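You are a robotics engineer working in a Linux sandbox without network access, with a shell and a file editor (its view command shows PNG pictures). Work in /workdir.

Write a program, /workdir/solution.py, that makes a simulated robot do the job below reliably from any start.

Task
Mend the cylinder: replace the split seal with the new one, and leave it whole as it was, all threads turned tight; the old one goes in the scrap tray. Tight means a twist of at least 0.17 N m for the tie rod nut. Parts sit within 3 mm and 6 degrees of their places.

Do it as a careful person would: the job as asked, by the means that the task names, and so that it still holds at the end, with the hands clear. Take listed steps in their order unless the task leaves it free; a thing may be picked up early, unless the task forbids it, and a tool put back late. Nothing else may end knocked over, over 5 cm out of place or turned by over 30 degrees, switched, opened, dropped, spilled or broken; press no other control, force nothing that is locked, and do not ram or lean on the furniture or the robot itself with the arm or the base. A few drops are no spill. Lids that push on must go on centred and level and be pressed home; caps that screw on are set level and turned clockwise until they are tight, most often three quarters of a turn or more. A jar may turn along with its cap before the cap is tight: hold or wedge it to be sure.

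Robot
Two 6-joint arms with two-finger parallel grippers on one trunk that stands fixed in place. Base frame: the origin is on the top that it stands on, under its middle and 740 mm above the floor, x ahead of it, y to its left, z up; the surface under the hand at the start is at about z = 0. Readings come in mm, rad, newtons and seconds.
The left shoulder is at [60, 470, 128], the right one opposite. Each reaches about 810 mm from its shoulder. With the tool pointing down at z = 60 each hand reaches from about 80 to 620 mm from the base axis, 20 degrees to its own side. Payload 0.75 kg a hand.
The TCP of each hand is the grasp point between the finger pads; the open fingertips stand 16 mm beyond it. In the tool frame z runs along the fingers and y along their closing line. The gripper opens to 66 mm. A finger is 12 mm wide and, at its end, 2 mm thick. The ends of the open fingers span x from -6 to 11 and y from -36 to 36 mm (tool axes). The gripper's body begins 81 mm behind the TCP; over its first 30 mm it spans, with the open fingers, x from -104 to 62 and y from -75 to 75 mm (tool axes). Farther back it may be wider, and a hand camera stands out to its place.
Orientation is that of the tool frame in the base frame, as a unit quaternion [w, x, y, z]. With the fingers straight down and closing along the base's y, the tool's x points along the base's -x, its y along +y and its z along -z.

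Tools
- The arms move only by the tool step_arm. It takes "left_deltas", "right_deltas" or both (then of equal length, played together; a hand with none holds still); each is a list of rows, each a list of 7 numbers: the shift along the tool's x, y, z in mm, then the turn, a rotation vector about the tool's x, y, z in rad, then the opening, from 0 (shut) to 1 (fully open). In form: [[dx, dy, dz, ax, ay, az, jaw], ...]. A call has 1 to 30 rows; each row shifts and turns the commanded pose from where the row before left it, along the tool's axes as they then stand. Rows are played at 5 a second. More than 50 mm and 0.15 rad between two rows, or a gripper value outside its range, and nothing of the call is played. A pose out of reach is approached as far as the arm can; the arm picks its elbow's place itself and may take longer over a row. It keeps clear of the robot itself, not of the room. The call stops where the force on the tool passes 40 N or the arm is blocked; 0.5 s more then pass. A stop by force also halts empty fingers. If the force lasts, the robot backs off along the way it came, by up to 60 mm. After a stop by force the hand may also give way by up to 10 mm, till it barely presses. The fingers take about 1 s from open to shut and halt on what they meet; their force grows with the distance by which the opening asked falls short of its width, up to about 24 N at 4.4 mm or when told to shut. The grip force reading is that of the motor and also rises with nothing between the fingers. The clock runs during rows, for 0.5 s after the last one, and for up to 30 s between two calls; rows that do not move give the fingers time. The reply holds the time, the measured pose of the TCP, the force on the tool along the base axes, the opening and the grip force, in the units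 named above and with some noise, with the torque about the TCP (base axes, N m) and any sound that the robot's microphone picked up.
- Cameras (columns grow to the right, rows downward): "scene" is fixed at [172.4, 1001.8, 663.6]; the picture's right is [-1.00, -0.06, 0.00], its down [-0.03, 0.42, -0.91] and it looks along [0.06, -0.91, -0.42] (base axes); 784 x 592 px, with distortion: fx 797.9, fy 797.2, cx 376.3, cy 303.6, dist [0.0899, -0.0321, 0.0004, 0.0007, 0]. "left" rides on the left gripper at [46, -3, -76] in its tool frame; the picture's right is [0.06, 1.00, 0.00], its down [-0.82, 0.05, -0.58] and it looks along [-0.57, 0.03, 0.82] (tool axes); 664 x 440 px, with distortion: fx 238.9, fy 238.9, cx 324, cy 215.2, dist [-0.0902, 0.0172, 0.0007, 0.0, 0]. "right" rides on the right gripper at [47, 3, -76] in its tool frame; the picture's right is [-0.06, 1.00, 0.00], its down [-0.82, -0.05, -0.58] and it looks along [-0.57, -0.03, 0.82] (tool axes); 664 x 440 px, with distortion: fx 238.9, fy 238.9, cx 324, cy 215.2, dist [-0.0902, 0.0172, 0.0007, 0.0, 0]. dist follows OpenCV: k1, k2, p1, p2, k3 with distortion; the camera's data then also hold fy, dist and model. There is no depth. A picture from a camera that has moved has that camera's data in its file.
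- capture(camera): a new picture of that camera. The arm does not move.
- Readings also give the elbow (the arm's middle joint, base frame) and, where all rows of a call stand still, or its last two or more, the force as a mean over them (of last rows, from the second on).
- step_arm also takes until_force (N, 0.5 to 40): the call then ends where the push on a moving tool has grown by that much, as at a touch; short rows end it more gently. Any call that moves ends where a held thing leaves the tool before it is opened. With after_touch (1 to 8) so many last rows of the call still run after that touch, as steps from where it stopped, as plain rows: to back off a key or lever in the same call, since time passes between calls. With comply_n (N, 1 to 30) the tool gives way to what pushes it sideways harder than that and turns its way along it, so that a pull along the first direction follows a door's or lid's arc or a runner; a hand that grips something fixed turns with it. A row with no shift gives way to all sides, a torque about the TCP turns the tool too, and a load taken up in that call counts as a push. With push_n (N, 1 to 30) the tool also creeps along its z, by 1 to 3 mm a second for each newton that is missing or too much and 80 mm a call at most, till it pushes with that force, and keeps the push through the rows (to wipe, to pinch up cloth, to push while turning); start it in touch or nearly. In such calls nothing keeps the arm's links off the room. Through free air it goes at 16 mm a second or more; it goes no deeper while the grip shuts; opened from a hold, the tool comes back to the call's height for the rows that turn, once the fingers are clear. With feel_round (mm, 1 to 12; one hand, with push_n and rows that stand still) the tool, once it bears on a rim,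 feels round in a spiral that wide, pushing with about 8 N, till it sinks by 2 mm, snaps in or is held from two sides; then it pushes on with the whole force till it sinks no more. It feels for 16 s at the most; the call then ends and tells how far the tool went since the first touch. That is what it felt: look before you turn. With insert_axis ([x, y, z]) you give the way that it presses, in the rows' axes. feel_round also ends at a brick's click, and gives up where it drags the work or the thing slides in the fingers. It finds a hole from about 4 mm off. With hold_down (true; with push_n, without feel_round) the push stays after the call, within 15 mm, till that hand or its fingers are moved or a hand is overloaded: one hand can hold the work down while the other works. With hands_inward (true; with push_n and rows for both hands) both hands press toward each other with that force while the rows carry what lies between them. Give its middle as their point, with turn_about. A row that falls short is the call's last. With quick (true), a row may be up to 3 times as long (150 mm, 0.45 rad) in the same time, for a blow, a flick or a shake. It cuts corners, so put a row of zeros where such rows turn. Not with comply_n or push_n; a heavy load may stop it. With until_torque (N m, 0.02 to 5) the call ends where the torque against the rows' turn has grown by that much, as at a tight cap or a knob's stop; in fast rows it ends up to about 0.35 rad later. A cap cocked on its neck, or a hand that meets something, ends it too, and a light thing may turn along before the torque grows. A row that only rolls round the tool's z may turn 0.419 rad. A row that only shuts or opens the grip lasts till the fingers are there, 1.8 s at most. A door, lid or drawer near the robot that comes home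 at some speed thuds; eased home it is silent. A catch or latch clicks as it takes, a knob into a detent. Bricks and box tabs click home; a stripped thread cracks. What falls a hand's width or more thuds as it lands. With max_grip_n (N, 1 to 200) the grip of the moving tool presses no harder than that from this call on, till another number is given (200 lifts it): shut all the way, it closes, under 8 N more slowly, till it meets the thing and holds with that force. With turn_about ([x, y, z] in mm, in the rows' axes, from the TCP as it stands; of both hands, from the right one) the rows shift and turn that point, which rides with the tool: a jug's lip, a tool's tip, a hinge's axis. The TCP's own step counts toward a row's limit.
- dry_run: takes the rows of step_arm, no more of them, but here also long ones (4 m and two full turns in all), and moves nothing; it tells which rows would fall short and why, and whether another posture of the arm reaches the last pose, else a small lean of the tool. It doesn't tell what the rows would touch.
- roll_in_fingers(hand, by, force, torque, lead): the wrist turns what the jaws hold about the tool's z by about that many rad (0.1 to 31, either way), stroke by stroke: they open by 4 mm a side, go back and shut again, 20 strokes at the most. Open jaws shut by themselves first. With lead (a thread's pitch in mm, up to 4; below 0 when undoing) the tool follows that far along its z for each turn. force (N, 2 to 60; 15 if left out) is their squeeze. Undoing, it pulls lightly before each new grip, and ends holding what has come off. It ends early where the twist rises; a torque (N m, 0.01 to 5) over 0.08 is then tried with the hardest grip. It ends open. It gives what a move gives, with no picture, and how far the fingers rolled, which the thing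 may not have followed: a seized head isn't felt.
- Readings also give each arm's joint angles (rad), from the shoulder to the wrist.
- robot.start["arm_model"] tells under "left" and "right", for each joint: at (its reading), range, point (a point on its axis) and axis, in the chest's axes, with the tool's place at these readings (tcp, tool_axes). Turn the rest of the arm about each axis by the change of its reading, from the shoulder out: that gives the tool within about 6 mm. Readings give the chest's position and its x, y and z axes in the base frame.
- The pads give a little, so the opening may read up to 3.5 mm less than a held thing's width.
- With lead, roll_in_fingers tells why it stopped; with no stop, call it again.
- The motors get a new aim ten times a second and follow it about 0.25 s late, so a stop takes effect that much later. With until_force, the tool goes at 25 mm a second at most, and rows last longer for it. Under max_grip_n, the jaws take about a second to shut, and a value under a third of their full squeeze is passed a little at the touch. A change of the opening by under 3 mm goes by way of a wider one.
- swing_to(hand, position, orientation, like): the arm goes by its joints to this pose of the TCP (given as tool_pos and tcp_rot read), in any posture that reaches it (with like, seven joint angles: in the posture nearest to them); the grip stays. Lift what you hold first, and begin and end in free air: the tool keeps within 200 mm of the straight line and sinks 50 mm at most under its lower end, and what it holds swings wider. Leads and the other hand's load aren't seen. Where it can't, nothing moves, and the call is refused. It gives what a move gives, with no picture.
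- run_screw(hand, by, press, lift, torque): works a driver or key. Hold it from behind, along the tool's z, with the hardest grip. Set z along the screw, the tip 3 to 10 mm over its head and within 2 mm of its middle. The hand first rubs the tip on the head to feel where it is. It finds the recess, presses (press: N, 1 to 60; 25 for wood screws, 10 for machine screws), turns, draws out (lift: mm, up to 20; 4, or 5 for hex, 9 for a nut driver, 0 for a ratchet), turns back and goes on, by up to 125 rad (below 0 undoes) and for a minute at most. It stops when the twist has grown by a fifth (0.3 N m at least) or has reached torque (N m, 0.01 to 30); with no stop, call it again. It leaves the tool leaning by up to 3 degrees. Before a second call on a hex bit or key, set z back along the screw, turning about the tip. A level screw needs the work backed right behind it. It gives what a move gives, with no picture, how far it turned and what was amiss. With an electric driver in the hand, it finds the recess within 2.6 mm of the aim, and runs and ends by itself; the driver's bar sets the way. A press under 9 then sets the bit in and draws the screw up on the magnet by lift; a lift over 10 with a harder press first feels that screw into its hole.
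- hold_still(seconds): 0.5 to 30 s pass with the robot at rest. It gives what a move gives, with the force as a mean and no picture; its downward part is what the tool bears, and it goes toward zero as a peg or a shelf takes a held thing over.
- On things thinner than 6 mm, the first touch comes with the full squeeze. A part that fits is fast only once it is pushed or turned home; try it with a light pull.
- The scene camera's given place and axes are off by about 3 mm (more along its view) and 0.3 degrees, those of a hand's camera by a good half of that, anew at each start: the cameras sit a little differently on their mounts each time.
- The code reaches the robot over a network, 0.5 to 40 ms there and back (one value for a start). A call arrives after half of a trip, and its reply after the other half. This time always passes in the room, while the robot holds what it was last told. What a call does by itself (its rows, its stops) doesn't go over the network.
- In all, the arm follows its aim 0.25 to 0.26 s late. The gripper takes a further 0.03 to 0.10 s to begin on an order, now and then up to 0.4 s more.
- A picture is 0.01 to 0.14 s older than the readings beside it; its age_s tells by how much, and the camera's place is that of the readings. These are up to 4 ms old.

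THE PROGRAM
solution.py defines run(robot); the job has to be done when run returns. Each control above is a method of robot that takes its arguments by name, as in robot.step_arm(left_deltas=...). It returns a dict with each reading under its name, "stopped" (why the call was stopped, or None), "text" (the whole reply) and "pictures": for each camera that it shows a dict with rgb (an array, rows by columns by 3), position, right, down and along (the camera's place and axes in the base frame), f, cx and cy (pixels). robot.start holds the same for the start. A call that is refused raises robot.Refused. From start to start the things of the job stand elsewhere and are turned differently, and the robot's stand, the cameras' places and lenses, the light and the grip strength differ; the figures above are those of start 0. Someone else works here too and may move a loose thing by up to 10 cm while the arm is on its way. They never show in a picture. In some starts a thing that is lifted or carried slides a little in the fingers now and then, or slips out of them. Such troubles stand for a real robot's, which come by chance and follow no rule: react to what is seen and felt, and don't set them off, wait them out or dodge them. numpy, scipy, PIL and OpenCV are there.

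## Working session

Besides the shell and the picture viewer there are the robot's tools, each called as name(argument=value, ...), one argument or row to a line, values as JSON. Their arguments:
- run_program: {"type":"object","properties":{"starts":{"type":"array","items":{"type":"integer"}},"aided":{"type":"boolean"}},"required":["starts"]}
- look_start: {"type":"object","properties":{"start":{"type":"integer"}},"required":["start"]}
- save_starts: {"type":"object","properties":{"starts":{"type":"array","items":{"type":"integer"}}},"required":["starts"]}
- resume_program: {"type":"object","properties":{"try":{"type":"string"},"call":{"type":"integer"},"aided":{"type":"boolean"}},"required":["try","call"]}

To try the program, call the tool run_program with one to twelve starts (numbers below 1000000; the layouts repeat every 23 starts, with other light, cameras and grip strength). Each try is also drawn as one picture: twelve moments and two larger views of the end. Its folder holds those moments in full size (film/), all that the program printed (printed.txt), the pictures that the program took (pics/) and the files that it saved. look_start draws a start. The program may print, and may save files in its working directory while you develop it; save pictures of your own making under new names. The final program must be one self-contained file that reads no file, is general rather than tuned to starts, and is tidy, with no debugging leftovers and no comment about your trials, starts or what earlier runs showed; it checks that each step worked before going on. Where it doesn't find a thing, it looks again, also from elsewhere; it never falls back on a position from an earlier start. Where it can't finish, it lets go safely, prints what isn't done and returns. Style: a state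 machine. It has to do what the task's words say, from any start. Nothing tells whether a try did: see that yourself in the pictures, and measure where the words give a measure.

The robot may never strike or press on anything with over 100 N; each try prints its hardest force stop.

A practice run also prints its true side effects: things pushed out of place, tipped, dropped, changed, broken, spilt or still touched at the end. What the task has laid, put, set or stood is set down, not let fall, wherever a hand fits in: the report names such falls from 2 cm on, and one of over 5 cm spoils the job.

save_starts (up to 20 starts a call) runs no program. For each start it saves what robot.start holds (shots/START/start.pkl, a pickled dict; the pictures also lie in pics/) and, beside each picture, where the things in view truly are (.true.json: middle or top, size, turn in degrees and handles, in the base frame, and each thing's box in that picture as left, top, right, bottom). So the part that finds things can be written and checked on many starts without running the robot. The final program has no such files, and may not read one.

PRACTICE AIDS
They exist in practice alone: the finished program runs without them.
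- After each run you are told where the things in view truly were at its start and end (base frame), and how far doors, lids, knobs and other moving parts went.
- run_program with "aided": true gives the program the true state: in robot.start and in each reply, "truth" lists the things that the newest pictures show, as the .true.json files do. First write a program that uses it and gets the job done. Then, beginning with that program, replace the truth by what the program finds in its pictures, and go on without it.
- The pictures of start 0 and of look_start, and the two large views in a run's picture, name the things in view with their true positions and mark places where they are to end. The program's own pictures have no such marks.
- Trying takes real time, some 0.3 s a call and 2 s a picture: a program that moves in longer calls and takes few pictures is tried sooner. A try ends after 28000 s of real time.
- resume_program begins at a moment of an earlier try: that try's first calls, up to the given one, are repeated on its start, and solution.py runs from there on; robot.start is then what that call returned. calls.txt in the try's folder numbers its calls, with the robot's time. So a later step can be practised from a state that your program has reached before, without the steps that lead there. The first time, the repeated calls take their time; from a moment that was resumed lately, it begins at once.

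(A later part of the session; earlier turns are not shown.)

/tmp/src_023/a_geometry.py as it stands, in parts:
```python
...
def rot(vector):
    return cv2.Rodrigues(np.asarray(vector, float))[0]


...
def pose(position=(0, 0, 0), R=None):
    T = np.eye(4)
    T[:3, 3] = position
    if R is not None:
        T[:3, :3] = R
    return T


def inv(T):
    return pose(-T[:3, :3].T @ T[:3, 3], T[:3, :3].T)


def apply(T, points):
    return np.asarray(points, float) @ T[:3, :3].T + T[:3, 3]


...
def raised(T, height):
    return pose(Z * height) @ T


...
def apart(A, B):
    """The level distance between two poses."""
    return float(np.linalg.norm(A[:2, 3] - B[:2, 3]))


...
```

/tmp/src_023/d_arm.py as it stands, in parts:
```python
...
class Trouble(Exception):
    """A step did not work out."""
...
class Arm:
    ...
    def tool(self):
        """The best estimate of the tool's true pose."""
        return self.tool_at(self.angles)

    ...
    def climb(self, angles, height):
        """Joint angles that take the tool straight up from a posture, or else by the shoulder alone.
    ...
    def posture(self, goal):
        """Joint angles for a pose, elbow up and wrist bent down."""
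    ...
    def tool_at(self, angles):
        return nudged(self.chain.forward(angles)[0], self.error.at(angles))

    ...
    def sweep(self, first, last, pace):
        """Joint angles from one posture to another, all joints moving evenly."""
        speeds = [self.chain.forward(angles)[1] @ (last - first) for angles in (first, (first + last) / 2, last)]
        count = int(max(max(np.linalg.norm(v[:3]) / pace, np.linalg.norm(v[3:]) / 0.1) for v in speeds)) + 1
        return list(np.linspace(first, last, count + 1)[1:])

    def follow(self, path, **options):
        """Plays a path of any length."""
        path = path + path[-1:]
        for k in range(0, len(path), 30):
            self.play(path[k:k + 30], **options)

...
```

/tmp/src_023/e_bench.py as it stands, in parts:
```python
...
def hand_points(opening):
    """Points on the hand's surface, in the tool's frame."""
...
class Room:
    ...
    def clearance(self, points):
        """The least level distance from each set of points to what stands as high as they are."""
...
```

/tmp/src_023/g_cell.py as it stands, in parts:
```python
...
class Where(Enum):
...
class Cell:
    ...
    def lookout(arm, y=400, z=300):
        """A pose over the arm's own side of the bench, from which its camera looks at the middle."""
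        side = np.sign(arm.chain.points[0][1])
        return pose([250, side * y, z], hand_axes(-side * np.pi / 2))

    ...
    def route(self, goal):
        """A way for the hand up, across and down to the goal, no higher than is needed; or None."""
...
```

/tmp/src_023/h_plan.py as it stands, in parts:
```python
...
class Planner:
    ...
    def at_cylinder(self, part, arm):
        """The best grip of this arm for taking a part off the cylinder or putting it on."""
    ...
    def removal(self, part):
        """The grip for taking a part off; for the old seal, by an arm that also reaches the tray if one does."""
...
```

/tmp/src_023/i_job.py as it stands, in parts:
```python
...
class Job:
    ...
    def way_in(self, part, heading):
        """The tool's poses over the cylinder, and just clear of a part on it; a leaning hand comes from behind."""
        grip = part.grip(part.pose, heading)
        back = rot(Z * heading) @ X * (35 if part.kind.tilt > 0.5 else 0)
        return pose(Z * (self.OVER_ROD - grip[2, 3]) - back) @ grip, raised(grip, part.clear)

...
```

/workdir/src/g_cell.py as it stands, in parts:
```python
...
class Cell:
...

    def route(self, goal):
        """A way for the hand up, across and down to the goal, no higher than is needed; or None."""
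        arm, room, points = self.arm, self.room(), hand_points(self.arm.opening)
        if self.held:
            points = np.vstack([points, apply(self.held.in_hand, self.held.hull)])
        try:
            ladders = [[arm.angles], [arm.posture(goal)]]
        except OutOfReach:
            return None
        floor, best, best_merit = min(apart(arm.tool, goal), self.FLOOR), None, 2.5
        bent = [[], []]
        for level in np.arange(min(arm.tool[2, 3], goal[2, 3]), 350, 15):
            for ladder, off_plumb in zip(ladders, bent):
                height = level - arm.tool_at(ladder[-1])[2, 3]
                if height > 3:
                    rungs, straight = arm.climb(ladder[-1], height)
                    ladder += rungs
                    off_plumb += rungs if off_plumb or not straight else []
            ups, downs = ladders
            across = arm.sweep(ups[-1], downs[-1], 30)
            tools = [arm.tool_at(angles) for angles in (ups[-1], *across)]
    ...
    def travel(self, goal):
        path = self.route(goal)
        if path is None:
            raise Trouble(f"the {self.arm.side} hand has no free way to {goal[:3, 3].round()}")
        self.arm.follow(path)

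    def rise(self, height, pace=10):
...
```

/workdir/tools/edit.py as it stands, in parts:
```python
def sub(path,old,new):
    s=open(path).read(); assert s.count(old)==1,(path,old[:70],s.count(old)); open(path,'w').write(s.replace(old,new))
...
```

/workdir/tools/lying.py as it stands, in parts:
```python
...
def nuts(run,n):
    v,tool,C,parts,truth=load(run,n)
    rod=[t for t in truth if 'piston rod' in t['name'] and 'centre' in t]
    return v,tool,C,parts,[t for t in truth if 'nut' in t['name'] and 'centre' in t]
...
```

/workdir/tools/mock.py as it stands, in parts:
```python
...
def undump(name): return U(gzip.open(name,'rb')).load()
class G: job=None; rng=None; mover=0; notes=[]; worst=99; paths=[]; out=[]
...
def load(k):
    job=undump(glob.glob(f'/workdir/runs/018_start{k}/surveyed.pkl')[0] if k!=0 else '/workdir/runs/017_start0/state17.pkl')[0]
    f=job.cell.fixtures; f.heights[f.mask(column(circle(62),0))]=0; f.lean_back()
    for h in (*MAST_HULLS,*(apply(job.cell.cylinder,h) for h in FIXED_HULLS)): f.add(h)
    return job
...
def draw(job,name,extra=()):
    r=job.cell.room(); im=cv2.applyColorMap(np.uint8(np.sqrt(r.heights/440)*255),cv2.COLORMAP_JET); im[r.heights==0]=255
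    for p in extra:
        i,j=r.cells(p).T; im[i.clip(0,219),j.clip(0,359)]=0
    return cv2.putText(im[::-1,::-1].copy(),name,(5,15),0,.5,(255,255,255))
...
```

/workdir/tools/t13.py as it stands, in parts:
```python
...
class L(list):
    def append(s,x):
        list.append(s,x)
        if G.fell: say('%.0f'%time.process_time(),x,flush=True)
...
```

```bash
cd /workdir && cat src/h_plan.py src/e_bench.py
```

```text
# --------------------------------------------------------------------------------------
# Choosing arms, grips and places
# --------------------------------------------------------------------------------------

HEADINGS = np.radians(np.arange(-180, 180, 15))
SCRAP_TILT = 0.6


@dataclass
class Grip:
    cost: float
    arm: Arm
    heading: float
    tilt: float


def cheapest(grips):
    return min((grip for grip in grips if grip and grip.cost < np.inf), key=lambda grip: grip.cost, default=None)


def strain(arm, *goals):
    """How awkward the worst of these poses is for an arm; infinite if one is out of reach."""
    worst = 0.0
    for goal in goals:
        try:
            _, _, elbow, roll, pitch, twist = arm.posture(goal)
        except OutOfReach:
            return np.inf
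        worst = max(worst, 4 * max(0, 1.1 - elbow) + 2 * max(0, elbow - 2.4) + 0.5 * abs(roll)
                    + 4 * max(0, 0.7 - pitch) + 0.2 * abs(twist) + 3 * max(0, abs(twist) - 2.4))
    return worst


def crowding(room, tool, opening):
    """How near the hand comes to other things; infinite if it would meet one."""
    gap = room.clearance(apply(tool, hand_points(opening)))
    return np.inf if gap < 4 else 0.15 * max(0, 24 - gap)


def wide_opening(part):
    return min(FULL_OPENING, part.kind.width + 15)


class Planner:
    def __init__(self, cell):
        self.cell = cell
        self.reserved = np.empty((0, 3))    # points that the hand will need when the seals are changed

    def surroundings(self):
        """The room without the cylinder, within which the hand works by fixed, narrow ways."""
        room = self.cell.room()
        room.heights[room.mask(apply(self.cell.cylinder, column(box(62, 62), 0)))] = 0
        return room

    def at_cylinder(self, part, arm):
        """The best grip of this arm for taking a part off the cylinder or putting it on."""
        kind, room = part.kind, self.surroundings()
        headings = [arm.bearing(part.home)]
        if kind.slant is not None:
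            headings = wrapped(yaw_of(self.cell.cylinder) + kind.slant + np.arange(4) * np.pi / 2)
        grips = []
        for heading in headings:
            tool = part.grip(part.home, heading)
            cost = crowding(room, tool, kind.opening) + strain(arm, tool, raised(tool, kind.hover))
            grips.append(Grip(cost, arm, heading, kind.tilt))
        return cheapest(grips)

    def on_bench(self, part, place, arm, room, tilt, extra=lambda heading: 0.0, headings=HEADINGS):
        """The best grip of this arm on a part that rests at a place; extra is a further cost of each heading."""
        grips, best = [], None
        for heading in headings:
            aside = abs(wrapped(heading - arm.bearing(place)))
            if aside < 2.7:
                cost = crowding(room, part.grip(place, heading, tilt), wide_opening(part)) + 0.1 * aside
                grips.append(Grip(cost - 0.5 * (heading == part.heading), arm, heading, tilt))
        for grip in sorted(grips, key=lambda grip: grip.cost):
            if grip.cost < (best.cost if best else np.inf):
                tool = part.grip(place, grip.heading, tilt)
                grip.cost += strain(arm, tool, raised(tool, 70))
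                grip.cost += extra(grip.heading) if grip.cost < np.inf else 0
                best = cheapest([best, grip])
        return best

    def at_tray(self, seal, arm):
        tray = self.cell.tray
        return self.on_bench(seal, raised(tray, 14), arm, self.cell.room(tray), SCRAP_TILT)

    def delivery(self, part, arm):
        """The best grip of this arm for bringing a part to where it belongs."""
        return self.at_tray(part, arm) if part.kind is OLD_SEAL_KIND else self.at_cylinder(part, arm)

    def removal(self, part):
        """The grip for taking a part off; for the old seal, by an arm that also reaches the tray if one does."""
        grips = [self.at_cylinder(part, arm) for arm in self.cell.arms]
        for grip in filter(None, grips) if part.kind is OLD_SEAL_KIND else ():
            onward = self.at_tray(part, grip.arm)
            grip.cost += onward.cost if onward else 10
        grip = cheapest(grips)
        if not grip:
            raise Trouble(f"neither hand can get at the {part.name}")
        return grip

    def fitting(self, part):
        """The heading with which the part goes on the cylinder as it is now held, or None."""
        arm = self.cell.arm
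        grip = self.at_cylinder(part, arm)
        if not grip:
            return None
        tool = part.carried_to(part.home, None if part.kind is HEAD_KIND else grip.heading)
        lean = np.pi - lean_of(tool)
        if abs(lean - grip.tilt) > 0.12 or strain(arm, tool, raised(tool, part.kind.hover)) == np.inf:
            return None
        return yaw_of(tool)

    def direct(self, part, place):
        """The grip on a part on the bench with which it can go straight to where it belongs, if there is one."""
        room, grips = self.cell.room(part), []
        headings = (*HEADINGS, *([] if part.heading is None else [part.heading]))
        for arm in self.cell.arms:
            goal = self.delivery(part, arm)

            def onward(heading):
                if part.kind is not HEAD_KIND:
                    return goal.cost
                tool = part.grip(part.home, heading + yaw_of(part.home) - yaw_of(place))
                return strain(arm, tool, raised(tool, part.kind.hover))
            if goal:
                grips.append(self.on_bench(part, place, arm, room, goal.tilt, onward, headings))
        return cheapest(grips)

    def righting(self, part, place):
        """The grip on a fallen part from which leaning the hand the other way turns it a quarter toward upright."""
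        room, top = self.cell.room(part), azimuth(place)
        ways = ((LEAN_BACK, [top]), (LEAN_ON, [top + np.pi])) if lying(place) else ((LEAN_ON, HEADINGS),)
        return cheapest(self.on_bench(part, place, arm, room, tilt, headings=headings)
                        for arm in self.cell.arms for tilt, headings in ways)

    def fetching(self, part, place):
        return self.righting(part, place) if fallen(place) else self.direct(part, place)

    def shifting(self, part):
        """Any grip on a part, to move it to where there is more room; the hand leans only if it has to."""
        room, place = self.cell.room(part), part.pose
        headings = HEADINGS + (azimuth(place) if lying(place) else 0)
        headings = [heading for heading in headings if abs(askew(place, heading)) < 0.6]
        return cheapest(self.on_bench(part, place, arm, room, tilt,
                                      lambda heading: 2 * abs(tilt) + 6 * abs(askew(place, heading)), headings)
                        for arm in self.cell.arms for tilt in (LEAN_BACK, -0.3, 0.0, 0.5, LEAN_ON))

    def reserve(self, old_seal, new_seal):
        """Keeps room free for the leaning hand that changes the seals."""
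        removal = self.removal(old_seal)
        wanted = [(old_seal.home, removal), (self.cell.tray, self.at_tray(old_seal, removal.arm)),
                  (new_seal.pose, self.direct(new_seal, new_seal.pose))]
        self.reserved = np.vstack([apply(old_seal.grip(place, grip.heading, grip.tilt), hand_points(FULL_OPENING))
                                   for place, grip in wanted if grip])

    def free_spots(self, part, room):
        """Spots with room for a part, the handiest first: for the working arm, and for the one that fetches it."""
        radius = np.linalg.norm(part.kind.corners, axis=1).max()
        spots = np.mgrid[60:560:15, -560:561:15, 0:1].reshape(3, -1).T.astype(float)
        space = room.clearance(spots[:, None]) - radius
        low = self.reserved[self.reserved[:, 2] < part.kind.height + 25]
        if len(low):
            space = np.minimum(space, np.linalg.norm(spots[:, None, :2] - low[::3, :2], axis=2).min(1) - radius)
        merit = np.minimum(space, 50) - 0.06 * np.linalg.norm(spots - self.cell.cylinder[:3, 3], axis=1)
        for arm in [self.cell.arm] if self.delivery(part, self.cell.arm) else self.cell.arms:
            reach = np.linalg.norm(spots[:, :2] - arm.chain.points[0][:2], axis=1)
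            merit -= 0.3 * np.maximum(0, abs(reach - 360) - 90)
        merit[space < 12] = -np.inf
        chosen = []
        while len(chosen) < 40 and merit.max() > -np.inf:
            chosen.append(spots[merit.argmax()])
            merit[np.linalg.norm(spots - chosen[-1], axis=1) < 25] = -np.inf
        return chosen

    def parking(self, part):
        """A spot for the held part, if possible one from which it is easily fetched again, and the hand's heading."""
        arm, room = self.cell.arm, self.cell.room()
        spots = self.free_spots(part, room)
        for to_set, to_fetch in ((1.5, 4), (3, 8), (8, None)):
            for spot in spots:
                for heading in arm.bearing(pose(spot)) + np.array([0, 0.5, -0.5, 1, -1, 1.5, -1.5]):
                    tool = part.lowered_on(spot, heading)
                    if crowding(room, tool, wide_opening(part)) + strain(arm, tool, raised(tool, 60)) > to_set:
                        continue
                    place = part.at_rest(tool @ part.in_hand)
                    grip = to_fetch and self.fetching(part, place)
                    if (not to_fetch or grip and grip.cost < to_fetch) and self.cell.route(raised(tool, 25)):
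                        return spot, heading
                    if not lying(place):
                        break
        raise Trouble(f"there is no room to set the {part.name} down")

    def viewpoint(self, place):
        """An arm and a pose from which its camera looks down on a place, or None."""
        room, arms = self.cell.room(), [self.cell.arm] if self.cell.held else self.cell.arms
        for height in (270, 230, 190):
            for arm in sorted(arms, key=lambda a: np.linalg.norm(a.chain.points[0] - place[:3, 3])):
                for back in (60, 0, 120):
                    tool = pose([*place[:2, 3], height], hand_axes(arm.bearing(place))) @ pose(X * back)
                    if crowding(room, tool, FULL_OPENING) + strain(arm, tool) < 1.8:
                        return arm, tool
        return None
# --------------------------------------------------------------------------------------
# The room on the bench
# --------------------------------------------------------------------------------------


def hand_points(opening):
    """Points on the hand's surface, in the tool's frame."""
    points = []
    for back in np.arange(0, 97, 12.0):
        for x in (max(-2 - 0.36 * back, -24), min(9 + 0.2 * back, 24)):
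            for y in (opening / 2, opening / 2 + min(1.5 + 0.42 * back, 30)):
                points += [(x, y, 16 - back), (x, -y, 16 - back)]
    for (x0, x1), half, (z0, z1) in (((-104, 62), 75, (-111, -81)), ((-104, 50), 50, (-260, -111))):
        axes = [np.linspace(a, b, int((b - a) / 17) + 2) for a, b in ((x0, x1), (-half, half), (z0, z1))]
        grid = np.stack(np.meshgrid(*axes), -1).reshape(-1, 3)
        points += list(grid[((grid == grid.min(0)) | (grid == grid.max(0))).any(1)])
    return np.array(points)


def circle(radius, count=16):
    angles = np.arange(count) * 2 * np.pi / count
    return radius * np.c_[np.cos(angles), np.sin(angles)]


def column(corners, top):
    """Points round an upright body over these corners."""
    return np.vstack([np.c_[corners, np.full(len(corners), z)] for z in (0, top / 2, top)])


class Room:
    """How high things stand on the bench, cell by cell, and how far points keep from them."""

    CELL, STEP, HEADROOM, UNSEEN = 4.0, 5.0, 6.0, 268.0
    CORNER, SHAPE, LEVELS = np.array([-160.0, -720.0]), (220, 360), 90

    def __init__(self, heights=None):
        self.heights = np.zeros(self.SHAPE, np.float32) if heights is None else heights.copy()
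        self.field = None

    def cells(self, points):
        cells = np.round((points[..., :2] - self.CORNER) / self.CELL)
        return cells.clip(0, np.array(self.SHAPE) - 1).astype(np.int32)

    def mask(self, corners):
        mask = np.zeros(self.SHAPE, np.uint8)
        return cv2.fillConvexPoly(mask, cv2.convexHull(self.cells(corners)[:, ::-1].copy()), 1) > 0

    def height_at(self, point):
        return self.heights[tuple(self.cells(point))]

    def add(self, points):
        """Stands the hull of these points on the bench."""
        mask = self.mask(points)
        self.heights[mask] = np.maximum(self.heights[mask], points[:, 2].max())
        self.field = None

    def bounds(self, view, bare):
        """For each cell, the least height at which the view shows bare bench behind it."""
        places = np.indices(self.SHAPE).reshape(2, -1).T * self.CELL + self.CORNER
        bounds = np.full(len(places), self.UNSEEN, np.float32)
        for height in (190, 140, 100, 70, 45, 25, 12, 0):
            points = apply(inv(view.camera), np.c_[places, np.full(len(places), height)])
            pixels = view.pixels(points)
            u, v = np.round(pixels).astype(int).clip(0, [view.width - 1, view.height - 1]).T
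            bounds[(points[:, 2] > 50) & view.shows(pixels) & bare[v, u]] = height
        return bounds.reshape(self.SHAPE)

    def carve(self, views, known):
        """Takes the heights that two views vouch for, leaving out the known things, given by their hulls."""
        bounds = []
        for view in views:
            bare = np.uint8((colour_layers(view)["bench"] > 0.5) & (view.rgb.max(2) < 243))
            bare = cv2.erode(cv2.morphologyEx(bare, cv2.MORPH_OPEN, np.ones((5, 5))), np.ones((3, 3)))
            for hull in known:
                if apply(inv(view.camera), hull)[:, 2].min() > 50 and hull[:, 2].max() < 30:
                    outline = cv2.convexHull(np.int32(view.project(hull)))
                    cv2.polylines(cv2.fillConvexPoly(bare, outline, 1), [outline], True, 1, 9)
            bounds.append(self.bounds(view, bare > 0))
        self.heights = np.sort(bounds, axis=0)[1]
        for hull in known:
            self.heights[cv2.dilate(np.uint8(self.mask(hull)), np.ones((5, 5))) > 0] = 0
        self.heights = cv2.morphologyEx(self.heights, cv2.MORPH_OPEN, np.ones((3, 3)))
        self.heights = cv2.morphologyEx(self.heights, cv2.MORPH_CLOSE, np.ones((7, 7)))
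        self.lean_back()

    def lean_back(self):
        """What is tall at the far side of the bench is a leaflet, which faces the robot and leans away from it."""
        for i in range(self.cells(np.array([300, 0]))[0], self.SHAPE[0]):
            before = cv2.dilate(self.heights[i - 1:i], np.ones((1, 1 + 2 * (i % 2))))[0]
            self.heights[i] = np.minimum(self.heights[i], np.maximum(before, 40) + 1.7 * self.CELL)
        self.field = None

    def clearance(self, points):
        """The least level distance from each set of points to what stands as high as they are."""
        if self.field is None:
            tops = np.where(self.heights > 0, self.heights + self.HEADROOM, -1)
            self.field = np.array([cv2.distanceTransform(np.uint8(tops < level * self.STEP), cv2.DIST_L2, 5)
                                   for level in range(self.LEVELS)]).clip(0, 100) * self.CELL
        i, j = np.moveaxis(self.cells(points), -1, 0)
        return self.field[(points[..., 2] / self.STEP).astype(int).clip(0, self.LEVELS - 1), i, j].min(-1)
```

```bash
cd /workdir && cat tools/mock.py tools/mocks.sh dev/hook.py tools/build.py tools/edit.py; cat dev/resume.txt
```

```text
"""Kinematic mock: runs the state machine from survey checkpoints without vision or physics."""
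import sys,glob,pickle,gzip,time,os
os.environ['OMP_NUM_THREADS']=os.environ['OPENBLAS_NUM_THREADS']='1'
for f in sorted(glob.glob('/workdir/src/*.py')): exec(compile(open(f).read(),f,'exec'))
cv2.setNumThreads(1)
np.set_printoptions(suppress=True,linewidth=200,precision=2)
class Rb:
    class Refused(Exception): pass
class U(pickle.Unpickler):
    def persistent_load(s,k): return Rb if k=='robot' else eval(k)
    def find_class(s,m,n): return globals()[n] if n in ('Job','Cell','Planner','Part','Arm','Chain','PoseError','Room') else super().find_class(m,n)
def undump(name): return U(gzip.open(name,'rb')).load()
class G: job=None; rng=None; mover=0; notes=[]; worst=99; paths=[]; out=[]
def links(arm,q):
    c=arm.chain; T=np.eye(4); P=[]
    for axis,point,turn in zip(c.axes,c.points,q-c.rest):
        P.append(apply(T,point)); R=rot(axis*turn); T=T@pose(point-R@point,R)
    return np.array(P)
def play(s,path,touching=False,**o):
    room=G.job.cell.room(); room.heights[:90,:120]=0; room.heights[:90,240:]=0
    for q in path[::3]:
        P=links(s,q); pts=np.linspace(P[2],P[4],12)-Z*35; g=room.clearance(pts)-30
        if g<G.worst: G.worst=g; G.where=(s.side,s.tool_at(q)[:3,3].round(),G.state)
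        G.elbow=min(G.elbow,q[2])
    s.angles=path[-1]
Arm.play=play; Arm.relax=lambda s,g=None:None
def set_jaw(s,w,**o):
    s.jaw=min(w,66); s.opening=s.jaw if w else G.job.part.kind.width
Arm.set_jaw=set_jaw
def roll(s,a,pause=0,**o):
    s.angles=s.angles+np.r_[0,0,0,0,0,a*s.sense]; s.stopped=None; s.moment=np.array([0,0,.32])
    if o.get('until_torque') and G.job.part.rise<1.2: s.stopped='torque'
    return abs(a)
Arm.roll=roll
def settle(s,goal,*a,**k): s.angles=s.angles_for(goal,s.angles); return True
Arm.settle=settle
Cell.sight=lambda s,*a,**k:None
Cell.tray_is_there=lambda *a:True; Cell.see_in_tray=lambda *a:True
def see_mounted(s,v,p,rises):
    p.pose=raised(p.home,p.rise*(p.rise>2.5)); return True
Cell.see_mounted=see_mounted; Cell.rod_follows=lambda *a:False; Job.distrust_grip=False
def see_standing(s,views,part,reach):
    part.where=Where.ON_BENCH
    if G.state=='FETCH' and G.mover and G.rng.random()<.25:
        G.mover-=1; room=s.room(part); r=np.linalg.norm(part.kind.corners,axis=1).max()
        for _ in range(50):
            T=pose([*(unit(G.rng.normal(size=2))*G.rng.uniform(40,100)),0])@part.pose
            if room.clearance(T[None,:3,3])>r+12 and T[0,3]>40: part.pose=T; G.out.append(f'moved {part.name} {T[:2,3].round()}'); break
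    if G.state=='FETCH' and part.kind is NUT_KIND and G.fall and part.name not in G.fell:
        G.fell.add(part.name); room=s.room(part)
        for _ in range(200):
            T=pose([*(unit(G.rng.normal(size=2))*G.rng.uniform(10,60)),0])@part.pose if G.fall==1 else pose([*(unit(G.rng.normal(size=2))*G.rng.uniform(50,140)),0])@s.cylinder
            if room.clearance(T[None,:3,3]+Z*15)>13 and T[0,3]>40:
                part.pose=part.at_rest(pose(T[:3,3],rot(Z*G.rng.uniform(0,6.3))@rot(Y*G.rng.choice([1.57,1.57,1.57,3.1,0]))),s.ground(T)); G.out.append(f'FELL {part.name} {(part.middle[:3,3]-s.cylinder[:3,3]).round()} lean {lean_of(part.pose):.1f} az {np.degrees(azimuth(part.pose)):.0f}'); break
    return True
Cell.see_standing=see_standing
_step=Job.step
def step(job,state):
    G.state=state.name; new=_step(job,state); c=job.cell
    if state.name in ('PARK','SCRAP','FETCH','GRIP','FIT') and (G.verbose or job.part.kind.tilt>.5 and not G.fall or job.part.name in G.fell): G.out.append(f'{state.name} {job.part.name} {c.arm.side[0]} {c.arm.tool[:2,3].round()} h{np.degrees(yaw_of(c.arm.tool)):.0f} t{np.pi-lean_of(c.arm.tool):.1f}'+(f' q{c.arm.angles}' if G.verbose else ''))
    G.steps+=1; return new
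Job.step=step
def print(*a): G.notes.append(' '.join(map(str,a)))
import builtins; say=builtins.print
def load(k):
    job=undump(glob.glob(f'/workdir/runs/018_start{k}/surveyed.pkl')[0] if k!=0 else '/workdir/runs/017_start0/state17.pkl')[0]
    f=job.cell.fixtures; f.heights[f.mask(column(circle(62),0))]=0; f.lean_back()
    for h in (*MAST_HULLS,*(apply(job.cell.cylinder,h) for h in FIXED_HULLS)): f.add(h)
    return job
def trial(k,seed=None,verbose=False,mover=0,fall=0):
    G.fall=fall; G.fell=set()
    job=G.job=load(k); G.rng=rng=np.random.default_rng(seed); G.notes=[]; G.out=[]; G.worst=99; G.where=None; G.elbow=9; G.steps=0; G.verbose=verbose; G.mover=mover; c=job.cell
    fresh=Job.__new__(Job); G.state='SURVEY'
    if seed:
        job.new_seal.where=Where.SCRAPPED; c.tray=None; room=c.room()
        while True:
            a=rng.uniform(-2.2,-.9); T=pose(c.cylinder[:3,3]+rng.uniform(140,300)*np.array([np.cos(a),np.sin(a),0]),rot(Z*rng.uniform(0,3.14)))
            if room.clearance(apply(T,np.mgrid[-66:67:11,-56:57:14,0:1].reshape(3,-1).T))>6: break
        c.tray=T; room=c.room()
        while True:
            a=rng.uniform(0,6.28); T=pose(c.cylinder[:3,3]+rng.uniform(100,200)*np.array([np.cos(a),np.sin(a),0]))
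            if room.clearance(T[None,:3,3])>36 and T[0,3]>50: break
        job.new_seal.pose=T; job.new_seal.where=Where.ON_BENCH
    head=f'{k}/{seed} cyl {c.cylinder[:2,3].round()} tray {c.tray[:2,3].round()} seal {job.new_seal.pose[:2,3].round()}'
    t=time.process_time()
    job.planner.reserve(job.old_seal,job.new_seal); state=State.CHOOSE
    for _ in range(job.STEPS):
        state=job.step(state)
        if state is State.DONE: break
    G.notes=[n for n in G.notes if 'last seen' not in n]; ok=len(G.notes)==1 and G.notes[0].startswith('The cyl')
    say('OK ' if ok else 'BAD',head,'steps',G.steps,'link %.0f'%G.worst,G.where if G.worst<15 else '','elbow %.2f'%G.elbow,'cpu %.0f'%(time.process_time()-t),flush=True)
    if not ok: say('   ',[n[:90] for n in G.notes[:2]+G.notes[-1:]])
    if verbose: say('\n'.join(G.out))
    elif not ok or G.steps>73: say('   ','; '.join(G.out[:40]))
    return job
def draw(job,name,extra=()):
    r=job.cell.room(); im=cv2.applyColorMap(np.uint8(np.sqrt(r.heights/440)*255),cv2.COLORMAP_JET); im[r.heights==0]=255
    for p in extra:
        i,j=r.cells(p).T; im[i.clip(0,219),j.clip(0,359)]=0
    return cv2.putText(im[::-1,::-1].copy(),name,(5,15),0,.5,(255,255,255))
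ALL=[0,*range(24,35)]
if __name__=='__main__':
    for a in sys.argv[1:]:
        k,*s=a.split('/'); v=k.endswith('v'); trial(int(k.rstrip('v')),int(s[0]) if s else None,v,int(s[1]) if len(s)>1 else 0,int(s[2]) if len(s)>2 else 0)
#!/bin/bash
cd /workdir/tools; printf '%s\n' "$@" | xargs -P2 -n1 python3 mock.py 2>&1 | cut -c1-${W:-380}
import pickle, os, sys, time, types, io
np.set_printoptions(suppress=True,linewidth=220,precision=1)
LOG=open('log.txt','w',buffering=1)
def log(*a): print(*a,file=LOG)
DEG=np.array([1,1,1,57.3,57.3,57.3])
RESUME=None
class Spy:
    def __init__(s,robot,n=0): s.r=robot; s.n=n; s.start=robot.start; s.Refused=robot.Refused; s.truth=robot.start.get('truth'); s.t=0; s.calls=open('replies.txt','w',buffering=1); s.pic=None
    def __getattr__(s,k):
        if k.startswith('__'): raise AttributeError(k)
        def f(**kw):
            s.n+=1; r=getattr(s.r,k)(**kw)
            if k=='capture': s.truth=r.get('truth'); s.pic=r['pictures'][kw['camera']]
            s.t=r.get('time_s',s.t); side='left' if 'left_deltas' in kw or kw.get('hand')=='left' else 'right'
            extra=[l for l in r['text'].split('\n') if not l.startswith(('left_','right_','chest','time_s','left joints','right joints','stops so far'))]
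            if k!='capture' and extra: log('   !',s.n,[e[:150] for e in extra])
            print(s.n,s.t,k,{a:(b if not a.endswith('deltas') else len(b)) for a,b in kw.items()},side,*([r.get(side+x) for x in ('_tool_pos','_ft_force','_moment','_width','_grasp_force')] if k!='capture' else []),file=s.calls)
            return r
        return f
    def true(s,name,near=None):
        L=[t for t in s.truth or [] if name in t['name'] and 'centre' in t]
        if near is not None: L=sorted(L,key=lambda t:np.linalg.norm(np.array(t['centre'])-near))[:1]
        return [(t['centre'][:2],t['foot_top_z'],t['yaw'],t['tilt']) for t in L]
KINDS={k:v for k,v in list(globals().items()) if k.endswith('_KIND')}
def register():
    G=register.__globals__
    class M(types.ModuleType):
        def __getattr__(s,k):
            try: return G[k]
            except KeyError: raise AttributeError(k)
    sys.modules[G['__name__']]=M(G['__name__'])
class P(pickle.Pickler):
    def persistent_id(s,o):
        if isinstance(o,Spy): return 'robot'
        if isinstance(o,Kind): return next(k for k,v in KINDS.items() if v is o)
        if isinstance(o,Enum): return f'{type(o).__name__}.{o.name}'
class U(pickle.Unpickler):
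    def persistent_load(s,k): return R if k=='robot' else eval(k)
    def find_class(s,m,n): return globals()[n] if n in ('Job','Cell','Planner','Part','Arm','Chain','PoseError','Room') else super().find_class(m,n)
def dump(o,name):
    import gzip
    with gzip.open(name,'wb',1) as f: P(f).dump(o)
def undump(name):
    import gzip
    return U(gzip.open(name,'rb')).load()
def tname(p): return p.name if p.kind is not NUT_KIND else 'nut'
def wrap(cls,name):
    def deco(f):
        old=getattr(cls,name); setattr(cls,name,lambda *a,**k: f(old,*a,**k))
    return deco
def shift(cell): return getattr(cell,'shift',np.zeros(3))
def world(cell,T): return np.r_[T[:3,3]+shift(cell),np.degrees([yaw_of(T),lean_of(T)])]
@wrap(Job,'step')
def _(old,job,state):
    for a in job.cell.arms: a.reply=None
    job.cell.fixtures.field=None
    dump((job,state),f'state{R.n}.pkl') if state is not State.CHOOSE else None
    if state is not State.CHOOSE: log(f'== {state.name} {job.part and job.part.name} call {R.n} t {R.t} cpu {time.process_time():.0f}')
    n=len(job.failures); new=old(job,state)
    if len(job.failures)>n: log('   FAILED ->',new.name)
    return new
_print=print
def print(*a,**k):
    if 'file' not in k: _print('   PRINT',*a,file=LOG)
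    _print(*a,**k)
@wrap(Cell,'see_cylinder')
def _(old,cell,view):
    ok=old(cell,view); t=R.true('piston rod')
    if ok and t: cell.shift=np.r_[np.array(t[0][0])-cell.cylinder[:2,3],0]
    log('  cylinder',ok and cell.cylinder[:3,3],ok and np.degrees(yaw_of(cell.cylinder)),t); return ok
FITS=[]
_Fit=Fit.__init__
def _init(s,*a,**k): _Fit(s,*a,**k); FITS.append(s)
Fit.__init__=_init
def fits():
    r=' '.join(f'{f.support:.2f}/{f.count}' for f in FITS) if len(FITS)<5 else ' '.join(f'{f.support*100:.0f}' for f in FITS[:-1])+f' {FITS[-1].support:.2f}/{FITS[-1].count}'; FITS.clear(); return r
@wrap(Cell,'sight')
def _(old,cell,*a,**k):
    t=cell.arm.tool; FITS.clear(); p=cell.held; h=p and p.in_hand
    try: return old(cell,*a,**k)
    finally:
        a_=cell.arm
        log('  sight',R.n,a_.side[0],fits(),'fix',difference(a_.tool,t)*DEG,'at',a_.tool[:3,3]+shift(cell),*(('load',world(cell,cell.load),'slid',difference(p.in_hand,h)*DEG,R.true(tname(p),cell.load[:3,3])) if p else ()))
        pic=dict(R.pic); pic['rgb']=cv2.imencode('.png',np.asarray(pic['rgb']))[1]
        pickle.dump((pic,a_.tool@a_.mount,a_.tool,a_.opening,cell.cylinder,[(q.name,q.where.name,q.pose if q is not p else cell.load) for q in cell.parts],R.truth),open(f'view{R.n}.pkl','wb'))
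@wrap(Cell,'see_standing')
def _(old,cell,views,part,reach):
    FITS.clear(); ok=old(cell,views,part,reach); log('  standing',part.name,ok,fits(),world(cell,part.pose),R.true(tname(part),part.pose[:3,3]),part.port); return ok
@wrap(Cell,'see_mounted')
def _(old,cell,view,part,*a):
    FITS.clear(); r=old(cell,view,part,*a); FF=FITS[:]; log('  mounted',part.name,fits(),r,'rise %.1f'%part.rise,difference(max(FF,key=lambda f:f.support).pose,part.home)*DEG,R.true(tname(part),part.home[:3,3]),R.true('piston rod')); return r
@wrap(Cell,'see_tray')
def _(old,cell,*a):
    ok=old(cell,*a); log('  tray',ok,ok and world(cell,cell.tray),R.true('tray')); return ok
@wrap(Cell,'see_in_tray')
def _(old,cell,*a):
    FITS.clear(); ok=old(cell,*a); log('  in tray',ok,fits(),R.true('split'),R.true('tray')); return ok
@wrap(Cell,'travel')
def _(old,cell,goal):
    n=R.n; old(cell,goal); log('  travel',cell.arm.side[0],n,R.n,goal[:3,3]+shift(cell),'heading %.0f'%np.degrees(yaw_of(goal)),'q',np.round(cell.arm.angles,2).tolist(),'miss',difference(cell.arm.tool,goal)[:3])
@wrap(Arm,'settle')
def _(old,arm,goal,point=(0,0,0),*a,**k):
    n=R.n; ok=old(arm,goal,point,*a,**k); log('  settle',ok,R.n-n,difference(arm.tool@pose(point),goal@pose(point))*DEG); return ok
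@wrap(Arm,'move')
def _(old,arm,goal,*a,**k):
    try: old(arm,goal,*a,**k)
    finally:
        if k.get('touching'): log('  move',R.n,'z %.1f'%goal[2,3],'miss',difference(arm.tool,goal)*DEG,'F',arm.force)
@wrap(Arm,'roll')
def _(old,arm,angle,*a,**k):
    r=old(arm,angle,*a,**k)
    if arm.jaw==0: log('  roll',R.n,'%.2f %.2f M %.2f w %.1f g %.1f'%(angle,r,arm.moment[2],arm.opening,arm.grip_force),arm.tool[:3,3])
    return r
@wrap(Cell,'take')
def _(old,cell,part):
    try: old(cell,part)
    finally: log('  take',R.n,cell.arm.opening,cell.arm.grip_force,part.in_hand is not None and apply(part.in_hand,Z*part.kind.contact))
Job.distrust_grip=False
def run(robot):
    global R
    register()
    if 'arm_model' in robot.start:
        R=Spy(robot); Job(R).run()
    else:
        name,n=open('/workdir/dev/resume.txt').read().split(); R=Spy(robot,int(n)); job,state=undump(f'/workdir/runs/{name}/state{n}.pkl')
        for _ in range(job.STEPS):
            state=job.step(state)
            if state is State.DONE: break
    log('END',R.n,R.t,time.process_time())
import sys,glob
parts=[open(f).read().strip('\n') for f in sorted(glob.glob('/workdir/src/*.py'))]
parts+=[open(f).read().strip('\n') for f in sys.argv[1:]]
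open('/workdir/solution.py','w').write('\n\n\n'.join(parts)+'\n')
def sub(path,old,new):
    s=open(path).read(); assert s.count(old)==1,(path,old[:70],s.count(old)); open(path,'w').write(s.replace(old,new))
def between(path,a,b,new):
    s=open(path).read(); assert s.count(a)==1,(path,a,s.count(a)); i=s.index(a); j=s.index(b,i) if b else len(s); open(path,'w').write(s[:i]+new+s[j:])
g='/workdir/src/g_cell.py'; h='/workdir/src/h_plan.py'; j='/workdir/src/i_job.py'; d='/workdir/src/d_arm.py'cat: dev/resume.txt: No such file or directory
```

```bash
cd /workdir && cat > tools/t51.py <<'EOF'
from mock import *
job,state=undump('/workdir/runs/023_start51/state289.pkl')
G.job=job; c=job.cell; arm=c.arm
say(state,arm.side,arm.tool[:3,3],arm.angles,arm.opening)
part=job.part
grip=job.planner.removal(part); say(grip.arm.side,np.degrees(grip.heading),grip.cost)
high,near=job.way_in(part,grip.heading)
arm.opening=part.kind.opening
room=c.room(); points=hand_points(arm.opening)
say('goal q',arm.posture(high),'gap at goal',room.clearance(apply(high,points)),'gap at start',room.clearance(apply(arm.tool,points)))
goal=high
ladders=[[arm.angles],[arm.posture(goal)]]; bent=[[],[]]
for level in np.arange(min(arm.tool[2,3],goal[2,3]),350,15):
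    for ladder, off in zip(ladders,bent):
        height=level-arm.tool_at(ladder[-1])[2,3]
        if height>3:
            rungs,straight=arm.climb(ladder[-1],height); ladder+=rungs; off+=rungs if off or not straight else []
    ups,downs=ladders
    across=arm.sweep(ups[-1],downs[-1],30)
    tools=[arm.tool_at(a) for a in (ups[-1],*across)]
    gaps=[room.clearance(apply(t,points)-Z*8) for t in tools]
    say(level.round(),len(bent[0]),len(bent[1]),np.round(gaps).astype(int).tolist())
say('to lookout',c.route(c.lookout(arm)) is not None)
im=draw(job,'51',[apply(arm.tool,points),apply(high,points)])
cv2.imwrite('/workdir/v/a.png',cv2.resize(im,None,fx=3,fy=3,interpolation=0))
EOF
cd tools && python3 t51.py; cd ..; grep -n "==\|PRINT\|travel" runs/023_start51/log.txt | sed -n 1,200p | cut -c1-200 | tail -50
```

```text
State.GRIP right [  72.23 -121.76  130.72] [ 1.51 -0.05  1.98  0.07  1.08 -0.55] 66.1
right -44.933245026628505 2.0477095776258523
goal q [ 1.51  0.61  1.03 -0.81  2.1   2.12] gap at goal 28.0 gap at start 24.7876
131.0 0 0 [25, 20, 17, 8, 4, 0, 8, 18, 24, 33, 38, 38, 34, 32, 28, 22, 14, 9, 4, 4, 4, 4, 8, 12, 16, 14, 9, 8, 8, 4, 4, 4, 8, 14, 20, 28]
146.0 0 0 [25, 20, 18, 8, 4, 0, 8, 20, 28, 33, 38, 38, 34, 32, 28, 22, 14, 9, 4, 4, 4, 4, 8, 13, 16, 14, 9, 8, 8, 4, 4, 4, 8, 14, 20, 28]
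161.0 0 0 [25, 20, 14, 8, 4, 0, 12, 20, 28, 37, 39, 37, 37, 30, 23, 20, 13, 6, 4, 4, 4, 8, 12, 16, 13, 11, 12, 8, 4, 4, 4, 4, 14, 20, 28]
176.0 0 0 [25, 22, 14, 8, 0, 4, 12, 21, 30, 37, 39, 38, 37, 30, 23, 20, 13, 4, 4, 4, 4, 8, 12, 16, 20, 16, 12, 8, 4, 4, 4, 4, 14, 20, 28]
191.0 0 0 [25, 22, 14, 8, 0, 4, 12, 24, 30, 37, 39, 38, 37, 30, 23, 20, 13, 4, 4, 4, 4, 8, 13, 16, 20, 16, 12, 8, 4, 4, 4, 8, 14, 20, 28]
206.0 0 0 [25, 22, 14, 9, 0, 4, 16, 25, 34, 39, 38, 35, 32, 28, 23, 14, 9, 4, 4, 4, 8, 12, 16, 20, 16, 12, 8, 8, 4, 4, 4, 14, 20, 28]
221.0 0 0 [25, 22, 14, 9, 0, 4, 16, 25, 34, 38, 38, 35, 34, 28, 22, 14, 9, 4, 4, 4, 8, 12, 14, 18, 16, 12, 8, 4, 4, 4, 4, 14, 20, 28]
236.0 0 0 [25, 22, 14, 9, 0, 4, 16, 25, 34, 38, 38, 35, 34, 28, 22, 14, 8, 4, 4, 4, 8, 8, 14, 17, 16, 12, 8, 4, 4, 4, 4, 14, 20, 28]
251.0 0 1 [25, 22, 14, 9, 0, 8, 16, 28, 34, 38, 39, 38, 37, 30, 23, 17, 12, 4, 4, 4, 8, 8, 13, 16, 16, 12, 8, 4, 4, 0, 0, 8, 14, 22]
266.0 0 2 [25, 22, 14, 9, 0, 8, 16, 28, 34, 40, 41, 40, 38, 32, 28, 23, 14, 4, 4, 4, 8, 8, 12, 16, 16, 12, 8, 4, 4, 0, 0, 0, 8, 14]
281.0 0 3 [25, 22, 16, 9, 0, 8, 20, 29, 38, 43, 41, 40, 39, 32, 28, 23, 14, 6, 4, 4, 8, 12, 16, 16, 13, 11, 4, 4, 0, 0, 0, 0, 9]
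296.0 0 4 [25, 22, 17, 9, 0, 8, 20, 29, 38, 44, 43, 42, 41, 37, 31, 26, 17, 13, 4, 4, 8, 12, 16, 16, 16, 13, 8, 0, 0, 0, 0, 0, 4]
311.0 0 5 [25, 22, 17, 9, 0, 12, 20, 32, 39, 46, 47, 44, 43, 39, 38, 31, 23, 16, 9, 4, 8, 12, 16, 16, 16, 12, 9, 8, 0, 0, 0, 0, 0]
326.0 0 6 [25, 22, 17, 9, 0, 12, 20, 32, 39, 46, 48, 46, 47, 44, 40, 35, 29, 22, 13, 6, 8, 12, 16, 16, 16, 14, 12, 9, 8, 0, 0, 0, 0]
341.0 0 7 [25, 22, 20, 9, 4, 12, 24, 32, 41, 47, 50, 51, 50, 49, 45, 40, 34, 29, 21, 13, 8, 12, 16, 17, 20, 17, 17, 12, 11, 8, 0, 0, 0]
to lookout True
107:  travel r 229 231 [ 371.5 -333.3   51.7] heading -34 q [0.41, 0.12, 2.05, 0.01, 0.99, 1.02] miss [-0.9 -1.1 -0.5]
112:== GRIP head call 237 t 485.7 cpu 109
113:  travel r 238 239 [243.4 -99.2 205. ] heading 63 q [1.13, 0.03, 1.64, -0.04, 1.24, 0.05] miss [ 0.7 -0.1 -2.8]
122:== LIFT head call 246 t 499.9 cpu 111
129:== PARK head call 252 t 506.7 cpu 111
130:  travel r 252 253 [ 433.4 -468.9   67.3] heading -0 q [0.0, 0.06, 2.11, 0.01, 0.75, 0.02] miss [-3.7  0.4 -7. ]
135:== GRIP barrel call 259 t 521.0 cpu 114
136:  travel r 260 261 [243. -98. 205.] heading 90 q [1.1, 0.11, 1.53, 0.04, 1.38, -0.47] miss [-0.1  0.  -5.3]
146:== LIFT barrel call 276 t 544.7 cpu 115
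153:== PARK barrel call 282 t 554.7 cpu 116
154:  travel r 282 283 [  71.5 -122.1   98.5] heading 116 q [1.51, -0.01, 2.05, 0.07, 0.98, -0.54] miss [ 0.4 -0.6 -0.7]
159:== GRIP split seal call 289 t 567.2 cpu 119
160:   PRINT Setback: the right hand has no free way to [216. -71. 205.].
162:== RECOVER split seal call 290 t 569.4 cpu 121
164:== GRIP split seal call 293 t 573.0 cpu 121
165:   PRINT Setback: the right hand has no free way to [216. -71. 205.].
167:== RECOVER split seal call 294 t 574.8 cpu 123
169:== GRIP split seal call 297 t 578.2 cpu 123
170:   PRINT Setback: the right hand has no free way to [216. -71. 205.].
172:== RECOVER split seal call 298 t 580.1 cpu 125
174:== GRIP split seal call 301 t 583.5 cpu 125
175:   PRINT Setback: the right hand has no free way to [216. -71. 205.].
177:== RECOVER split seal call 302 t 585.4 cpu 127
179:== GRIP split seal call 305 t 589.0 cpu 128
180:   PRINT Setback: the right hand has no free way to [216. -71. 205.].
182:== RECOVER split seal call 306 t 590.8 cpu 130
184:== GRIP split seal call 309 t 594.2 cpu 130
185:   PRINT Setback: the right hand has no free way to [216. -71. 205.].
187:== RECOVER split seal call 310 t 596.1 cpu 132
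189:== GRIP split seal call 313 t 599.9 cpu 132
190:   PRINT Setback: the right hand has no free way to [216. -71. 205.].
192:== RECOVER split seal call 314 t 601.7 cpu 134
194:== GRIP split seal call 317 t 605.1 cpu 134
195:   PRINT Setback: the right hand has no free way to [216. -71. 205.].
197:== RECOVER split seal call 318 t 607.0 cpu 137
199:== GRIP split seal call 321 t 610.4 cpu 137
200:   PRINT Setback: the right hand has no free way to [216. -71. 205.].
202:== RECOVER split seal call 322 t 612.3 cpu 139
204:== GRIP split seal call 325 t 615.7 cpu 139
205:   PRINT Setback: the right hand has no free way to [216. -71. 205.].
207:== RECOVER split seal call 326 t 617.6 cpu 141
209:== GRIP split seal call 329 t 621.1 cpu 141
210:   PRINT Setback: the right hand has no free way to [216. -71. 205.].
212:== RECOVER split seal call 330 t 623.0 cpu 143
214:== GRIP split seal call 333 t 626.4 cpu 143
215:   PRINT Setback: the right hand has no free way to [216. -71. 205.].
217:== GIVE_UP split seal call 334 t 628.2 cpu 145
218:== FINISH split seal call 335 t 630.0 cpu 145
219:   PRINT Not done: fourth nut (fetch), third nut (fetch), second nut (fetch), first nut (fetch), head (fetch), barrel (fetch), new seal (fetch), split seal (grip)
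220:  travel r 335 336 [ 247.3 -398.9  300. ] heading 90 q [0.35, -0.49, 1.8, 0.01, 1.84, -1.2] miss [ 1.3 -0.9 -2. ]
```

```bash
cd /workdir && cp -r src /tmp/src_before_via && python3 - <<'EOF'
import sys; sys.path.insert(0,'tools')
from edit import *
sub(g,'''    def route(self, goal):
        """A way for the hand up, across and down to the goal, no higher than is needed; or None."""
        arm, room, points = self.arm, self.room(), hand_points(self.arm.opening)
        if self.held:
            points = np.vstack([points, apply(self.held.in_hand, self.held.hull)])
        try:
            ladders = [[arm.angles], [arm.posture(goal)]]
        except OutOfReach:
            return None
        floor, best, best_merit = min(apart(arm.tool, goal), self.FLOOR), None, 2.5
        bent = [[], []]
        for level in np.arange(min(arm.tool[2, 3], goal[2, 3]), 350, 15):
''','''    def route(self, first, goal):
        """A way for the hand from a posture up, across and down to the goal, no higher than is needed; or None."""
        arm, room, points = self.arm, self.room(), hand_points(self.arm.opening)
        if self.held:
            points = np.vstack([points, apply(self.held.in_hand, self.held.hull)])
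        try:
            ladders = [[first], [arm.posture(goal)]]
        except OutOfReach:
            return None
        start = arm.tool_at(first)
        floor, best, best_merit = min(apart(start, goal), self.FLOOR), None, 2.5
        bent = [[], []]
        for level in np.arange(min(start[2, 3], goal[2, 3]), 350, 15):
''')
sub(h,"self.cell.route(raised(tool, 25))","self.cell.route(arm.angles, raised(tool, 25))")
sub(g,'''        path = self.route(goal)
        if path is None:
            raise Trouble(f"the {self.arm.side} hand has no free way to {goal[:3, 3].round()}")
        self.arm.follow(path)
''','''        path = self.route(self.arm.angles, goal)
        if path is None:
            raise Trouble(f"the {self.arm.side} hand has no free way to {goal[:3, 3].round()}")
        self.arm.follow(path)
''')
EOF
cat > tools/t52.py <<'EOF'
from mock import *
def outward(arm,T,a):
    p=arm.chain.points[0]; s=np.sign(p[1]); return pose([p[0],p[1],0],rot(Z*a*s))@pose([-p[0],-p[1],0])@T
for k in map(int,sys.argv[1:]):
    job=G.job=load(k); c=job.cell; res=[]
    for p in job.nuts+[job.head,job.barrel]: p.where=Where.SCRAPPED
    for arm in c.arms:
        c.arm=arm; L=c.lookout(arm); qL=arm.posture(L)
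        for part in (job.nuts[0],job.nuts[1],job.nuts[2],job.nuts[3],job.head,job.barrel,job.old_seal):
            grip=job.planner.at_cylinder(part,arm)
            if not grip: res.append(f'{arm.side[0]}:{part.name[:3]} -'); continue
            high,near=job.way_in(part,grip.heading); arm.opening=part.kind.opening
            r=[c.route(qL,high),c.route(arm.posture(high),L)]
            part.in_hand=inv(part.grip(part.home,grip.heading))@part.home; c.held=part; w=part.where; part.where=Where.HELD; arm.opening=part.kind.width
            top=raised(part.grip(part.home,grip.heading),part.kind.hover+4)
            r+=[c.route(qL,top),c.route(arm.posture(top),L)]
            c.held=None; part.where=w
            res.append(f'{arm.side[0]}:{part.name[:3]} '+''.join('y' if x else 'N' for x in r))
    say(k,c.cylinder[:2,3].round(),' | '.join(res),flush=True)
EOF
cd tools && (timeout 500 python3 t52.py 0 24 25 26 27 28 & timeout 500 python3 t52.py 29 30 31 32 33 34; wait)
```

```text
29 [ 238. -102.] l:nut - | l:nut - | l:nut - | l:nut - | l:hea - | l:bar - | l:spl yyyy | r:nut yyyy | r:nut yyyy | r:nut yyyy | r:nut yyyy | r:hea yyyy | r:bar yyyy | r:spl yyyy
0 [243.   0.] l:nut yyyy | l:nut yyyy | l:nut yyyy | l:nut - | l:hea yyyy | l:bar yyyy | l:spl yyyy | r:nut - | r:nut yyyy | r:nut yyyy | r:nut yyyy | r:hea yyyy | r:bar yyyy | r:spl yyyy
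30 [ 244. -106.] l:nut - | l:nut - | l:nut - | l:nut - | l:hea - | l:bar - | l:spl yyyy | r:nut yyyy | r:nut yyyy | r:nut yyyy | r:nut yyyy | r:hea yyyy | r:bar yyyy | r:spl yyyy
24 [ 247. -104.] l:nut - | l:nut - | l:nut - | l:nut - | l:hea - | l:bar - | l:spl yyyy | r:nut yyyy | r:nut yyyy | r:nut yyyy | r:nut yyyy | r:hea yyyy | r:bar yyyy | r:spl yyyy
31 [ 246. -102.] l:nut - | l:nut - | l:nut - | l:nut - | l:hea - | l:bar - | l:spl yyyy | r:nut yyyy | r:nut yyyy | r:nut yyyy | r:nut yyyy | r:hea yyyy | r:bar yyyy | r:spl yyyy
25 [ 235. -100.] l:nut - | l:nut - | l:nut - | l:nut - | l:hea - | l:bar - | l:spl yyyy | r:nut yyyy | r:nut yyyy | r:nut yyyy | r:nut yyyy | r:hea yyyy | r:bar yyyy | r:spl yyyy
32 [ 248. -101.] l:nut - | l:nut - | l:nut - | l:nut - | l:hea - | l:bar - | l:spl yyyy | r:nut yyyy | r:nut yyyy | r:nut yyyy | r:nut yyyy | r:hea yyyy | r:bar yyyy | r:spl yyyy
33 [247.  -2.] l:nut yyyy | l:nut yyyy | l:nut yyyy | l:nut - | l:hea yyyy | l:bar yyyy | l:spl yyyy | r:nut - | r:nut yyyy | r:nut yyyy | r:nut yyyy | r:hea yyyy | r:bar yyyy | r:spl yyyyTraceback (most recent call last):
  File "/workdir/tools/t52.py", line 13, in <module>
    r=[c.route(qL,high),c.route(arm.posture(high),L)]
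                                ~~~~~~~~~~~^^^^^^
  File "/workdir/src/d_arm.py", line 220, in posture
    raise OutOfReach(f"the {self.side} arm is ill placed at {goal[:3, 3].round()}")
mock.OutOfReach: the left arm is ill placed at [270. -30. 205.]
Traceback (most recent call last):
  File "/workdir/tools/t52.py", line 13, in <module>
    r=[c.route(qL,high),c.route(arm.posture(high),L)]
                                ~~~~~~~~~~~^^^^^^
  File "/workdir/src/d_arm.py", line 220, in posture
    raise OutOfReach(f"the {self.side} arm is ill placed at {goal[:3, 3].round()}")
mock.OutOfReach: the right arm is ill placed at [281.  30. 205.]
```

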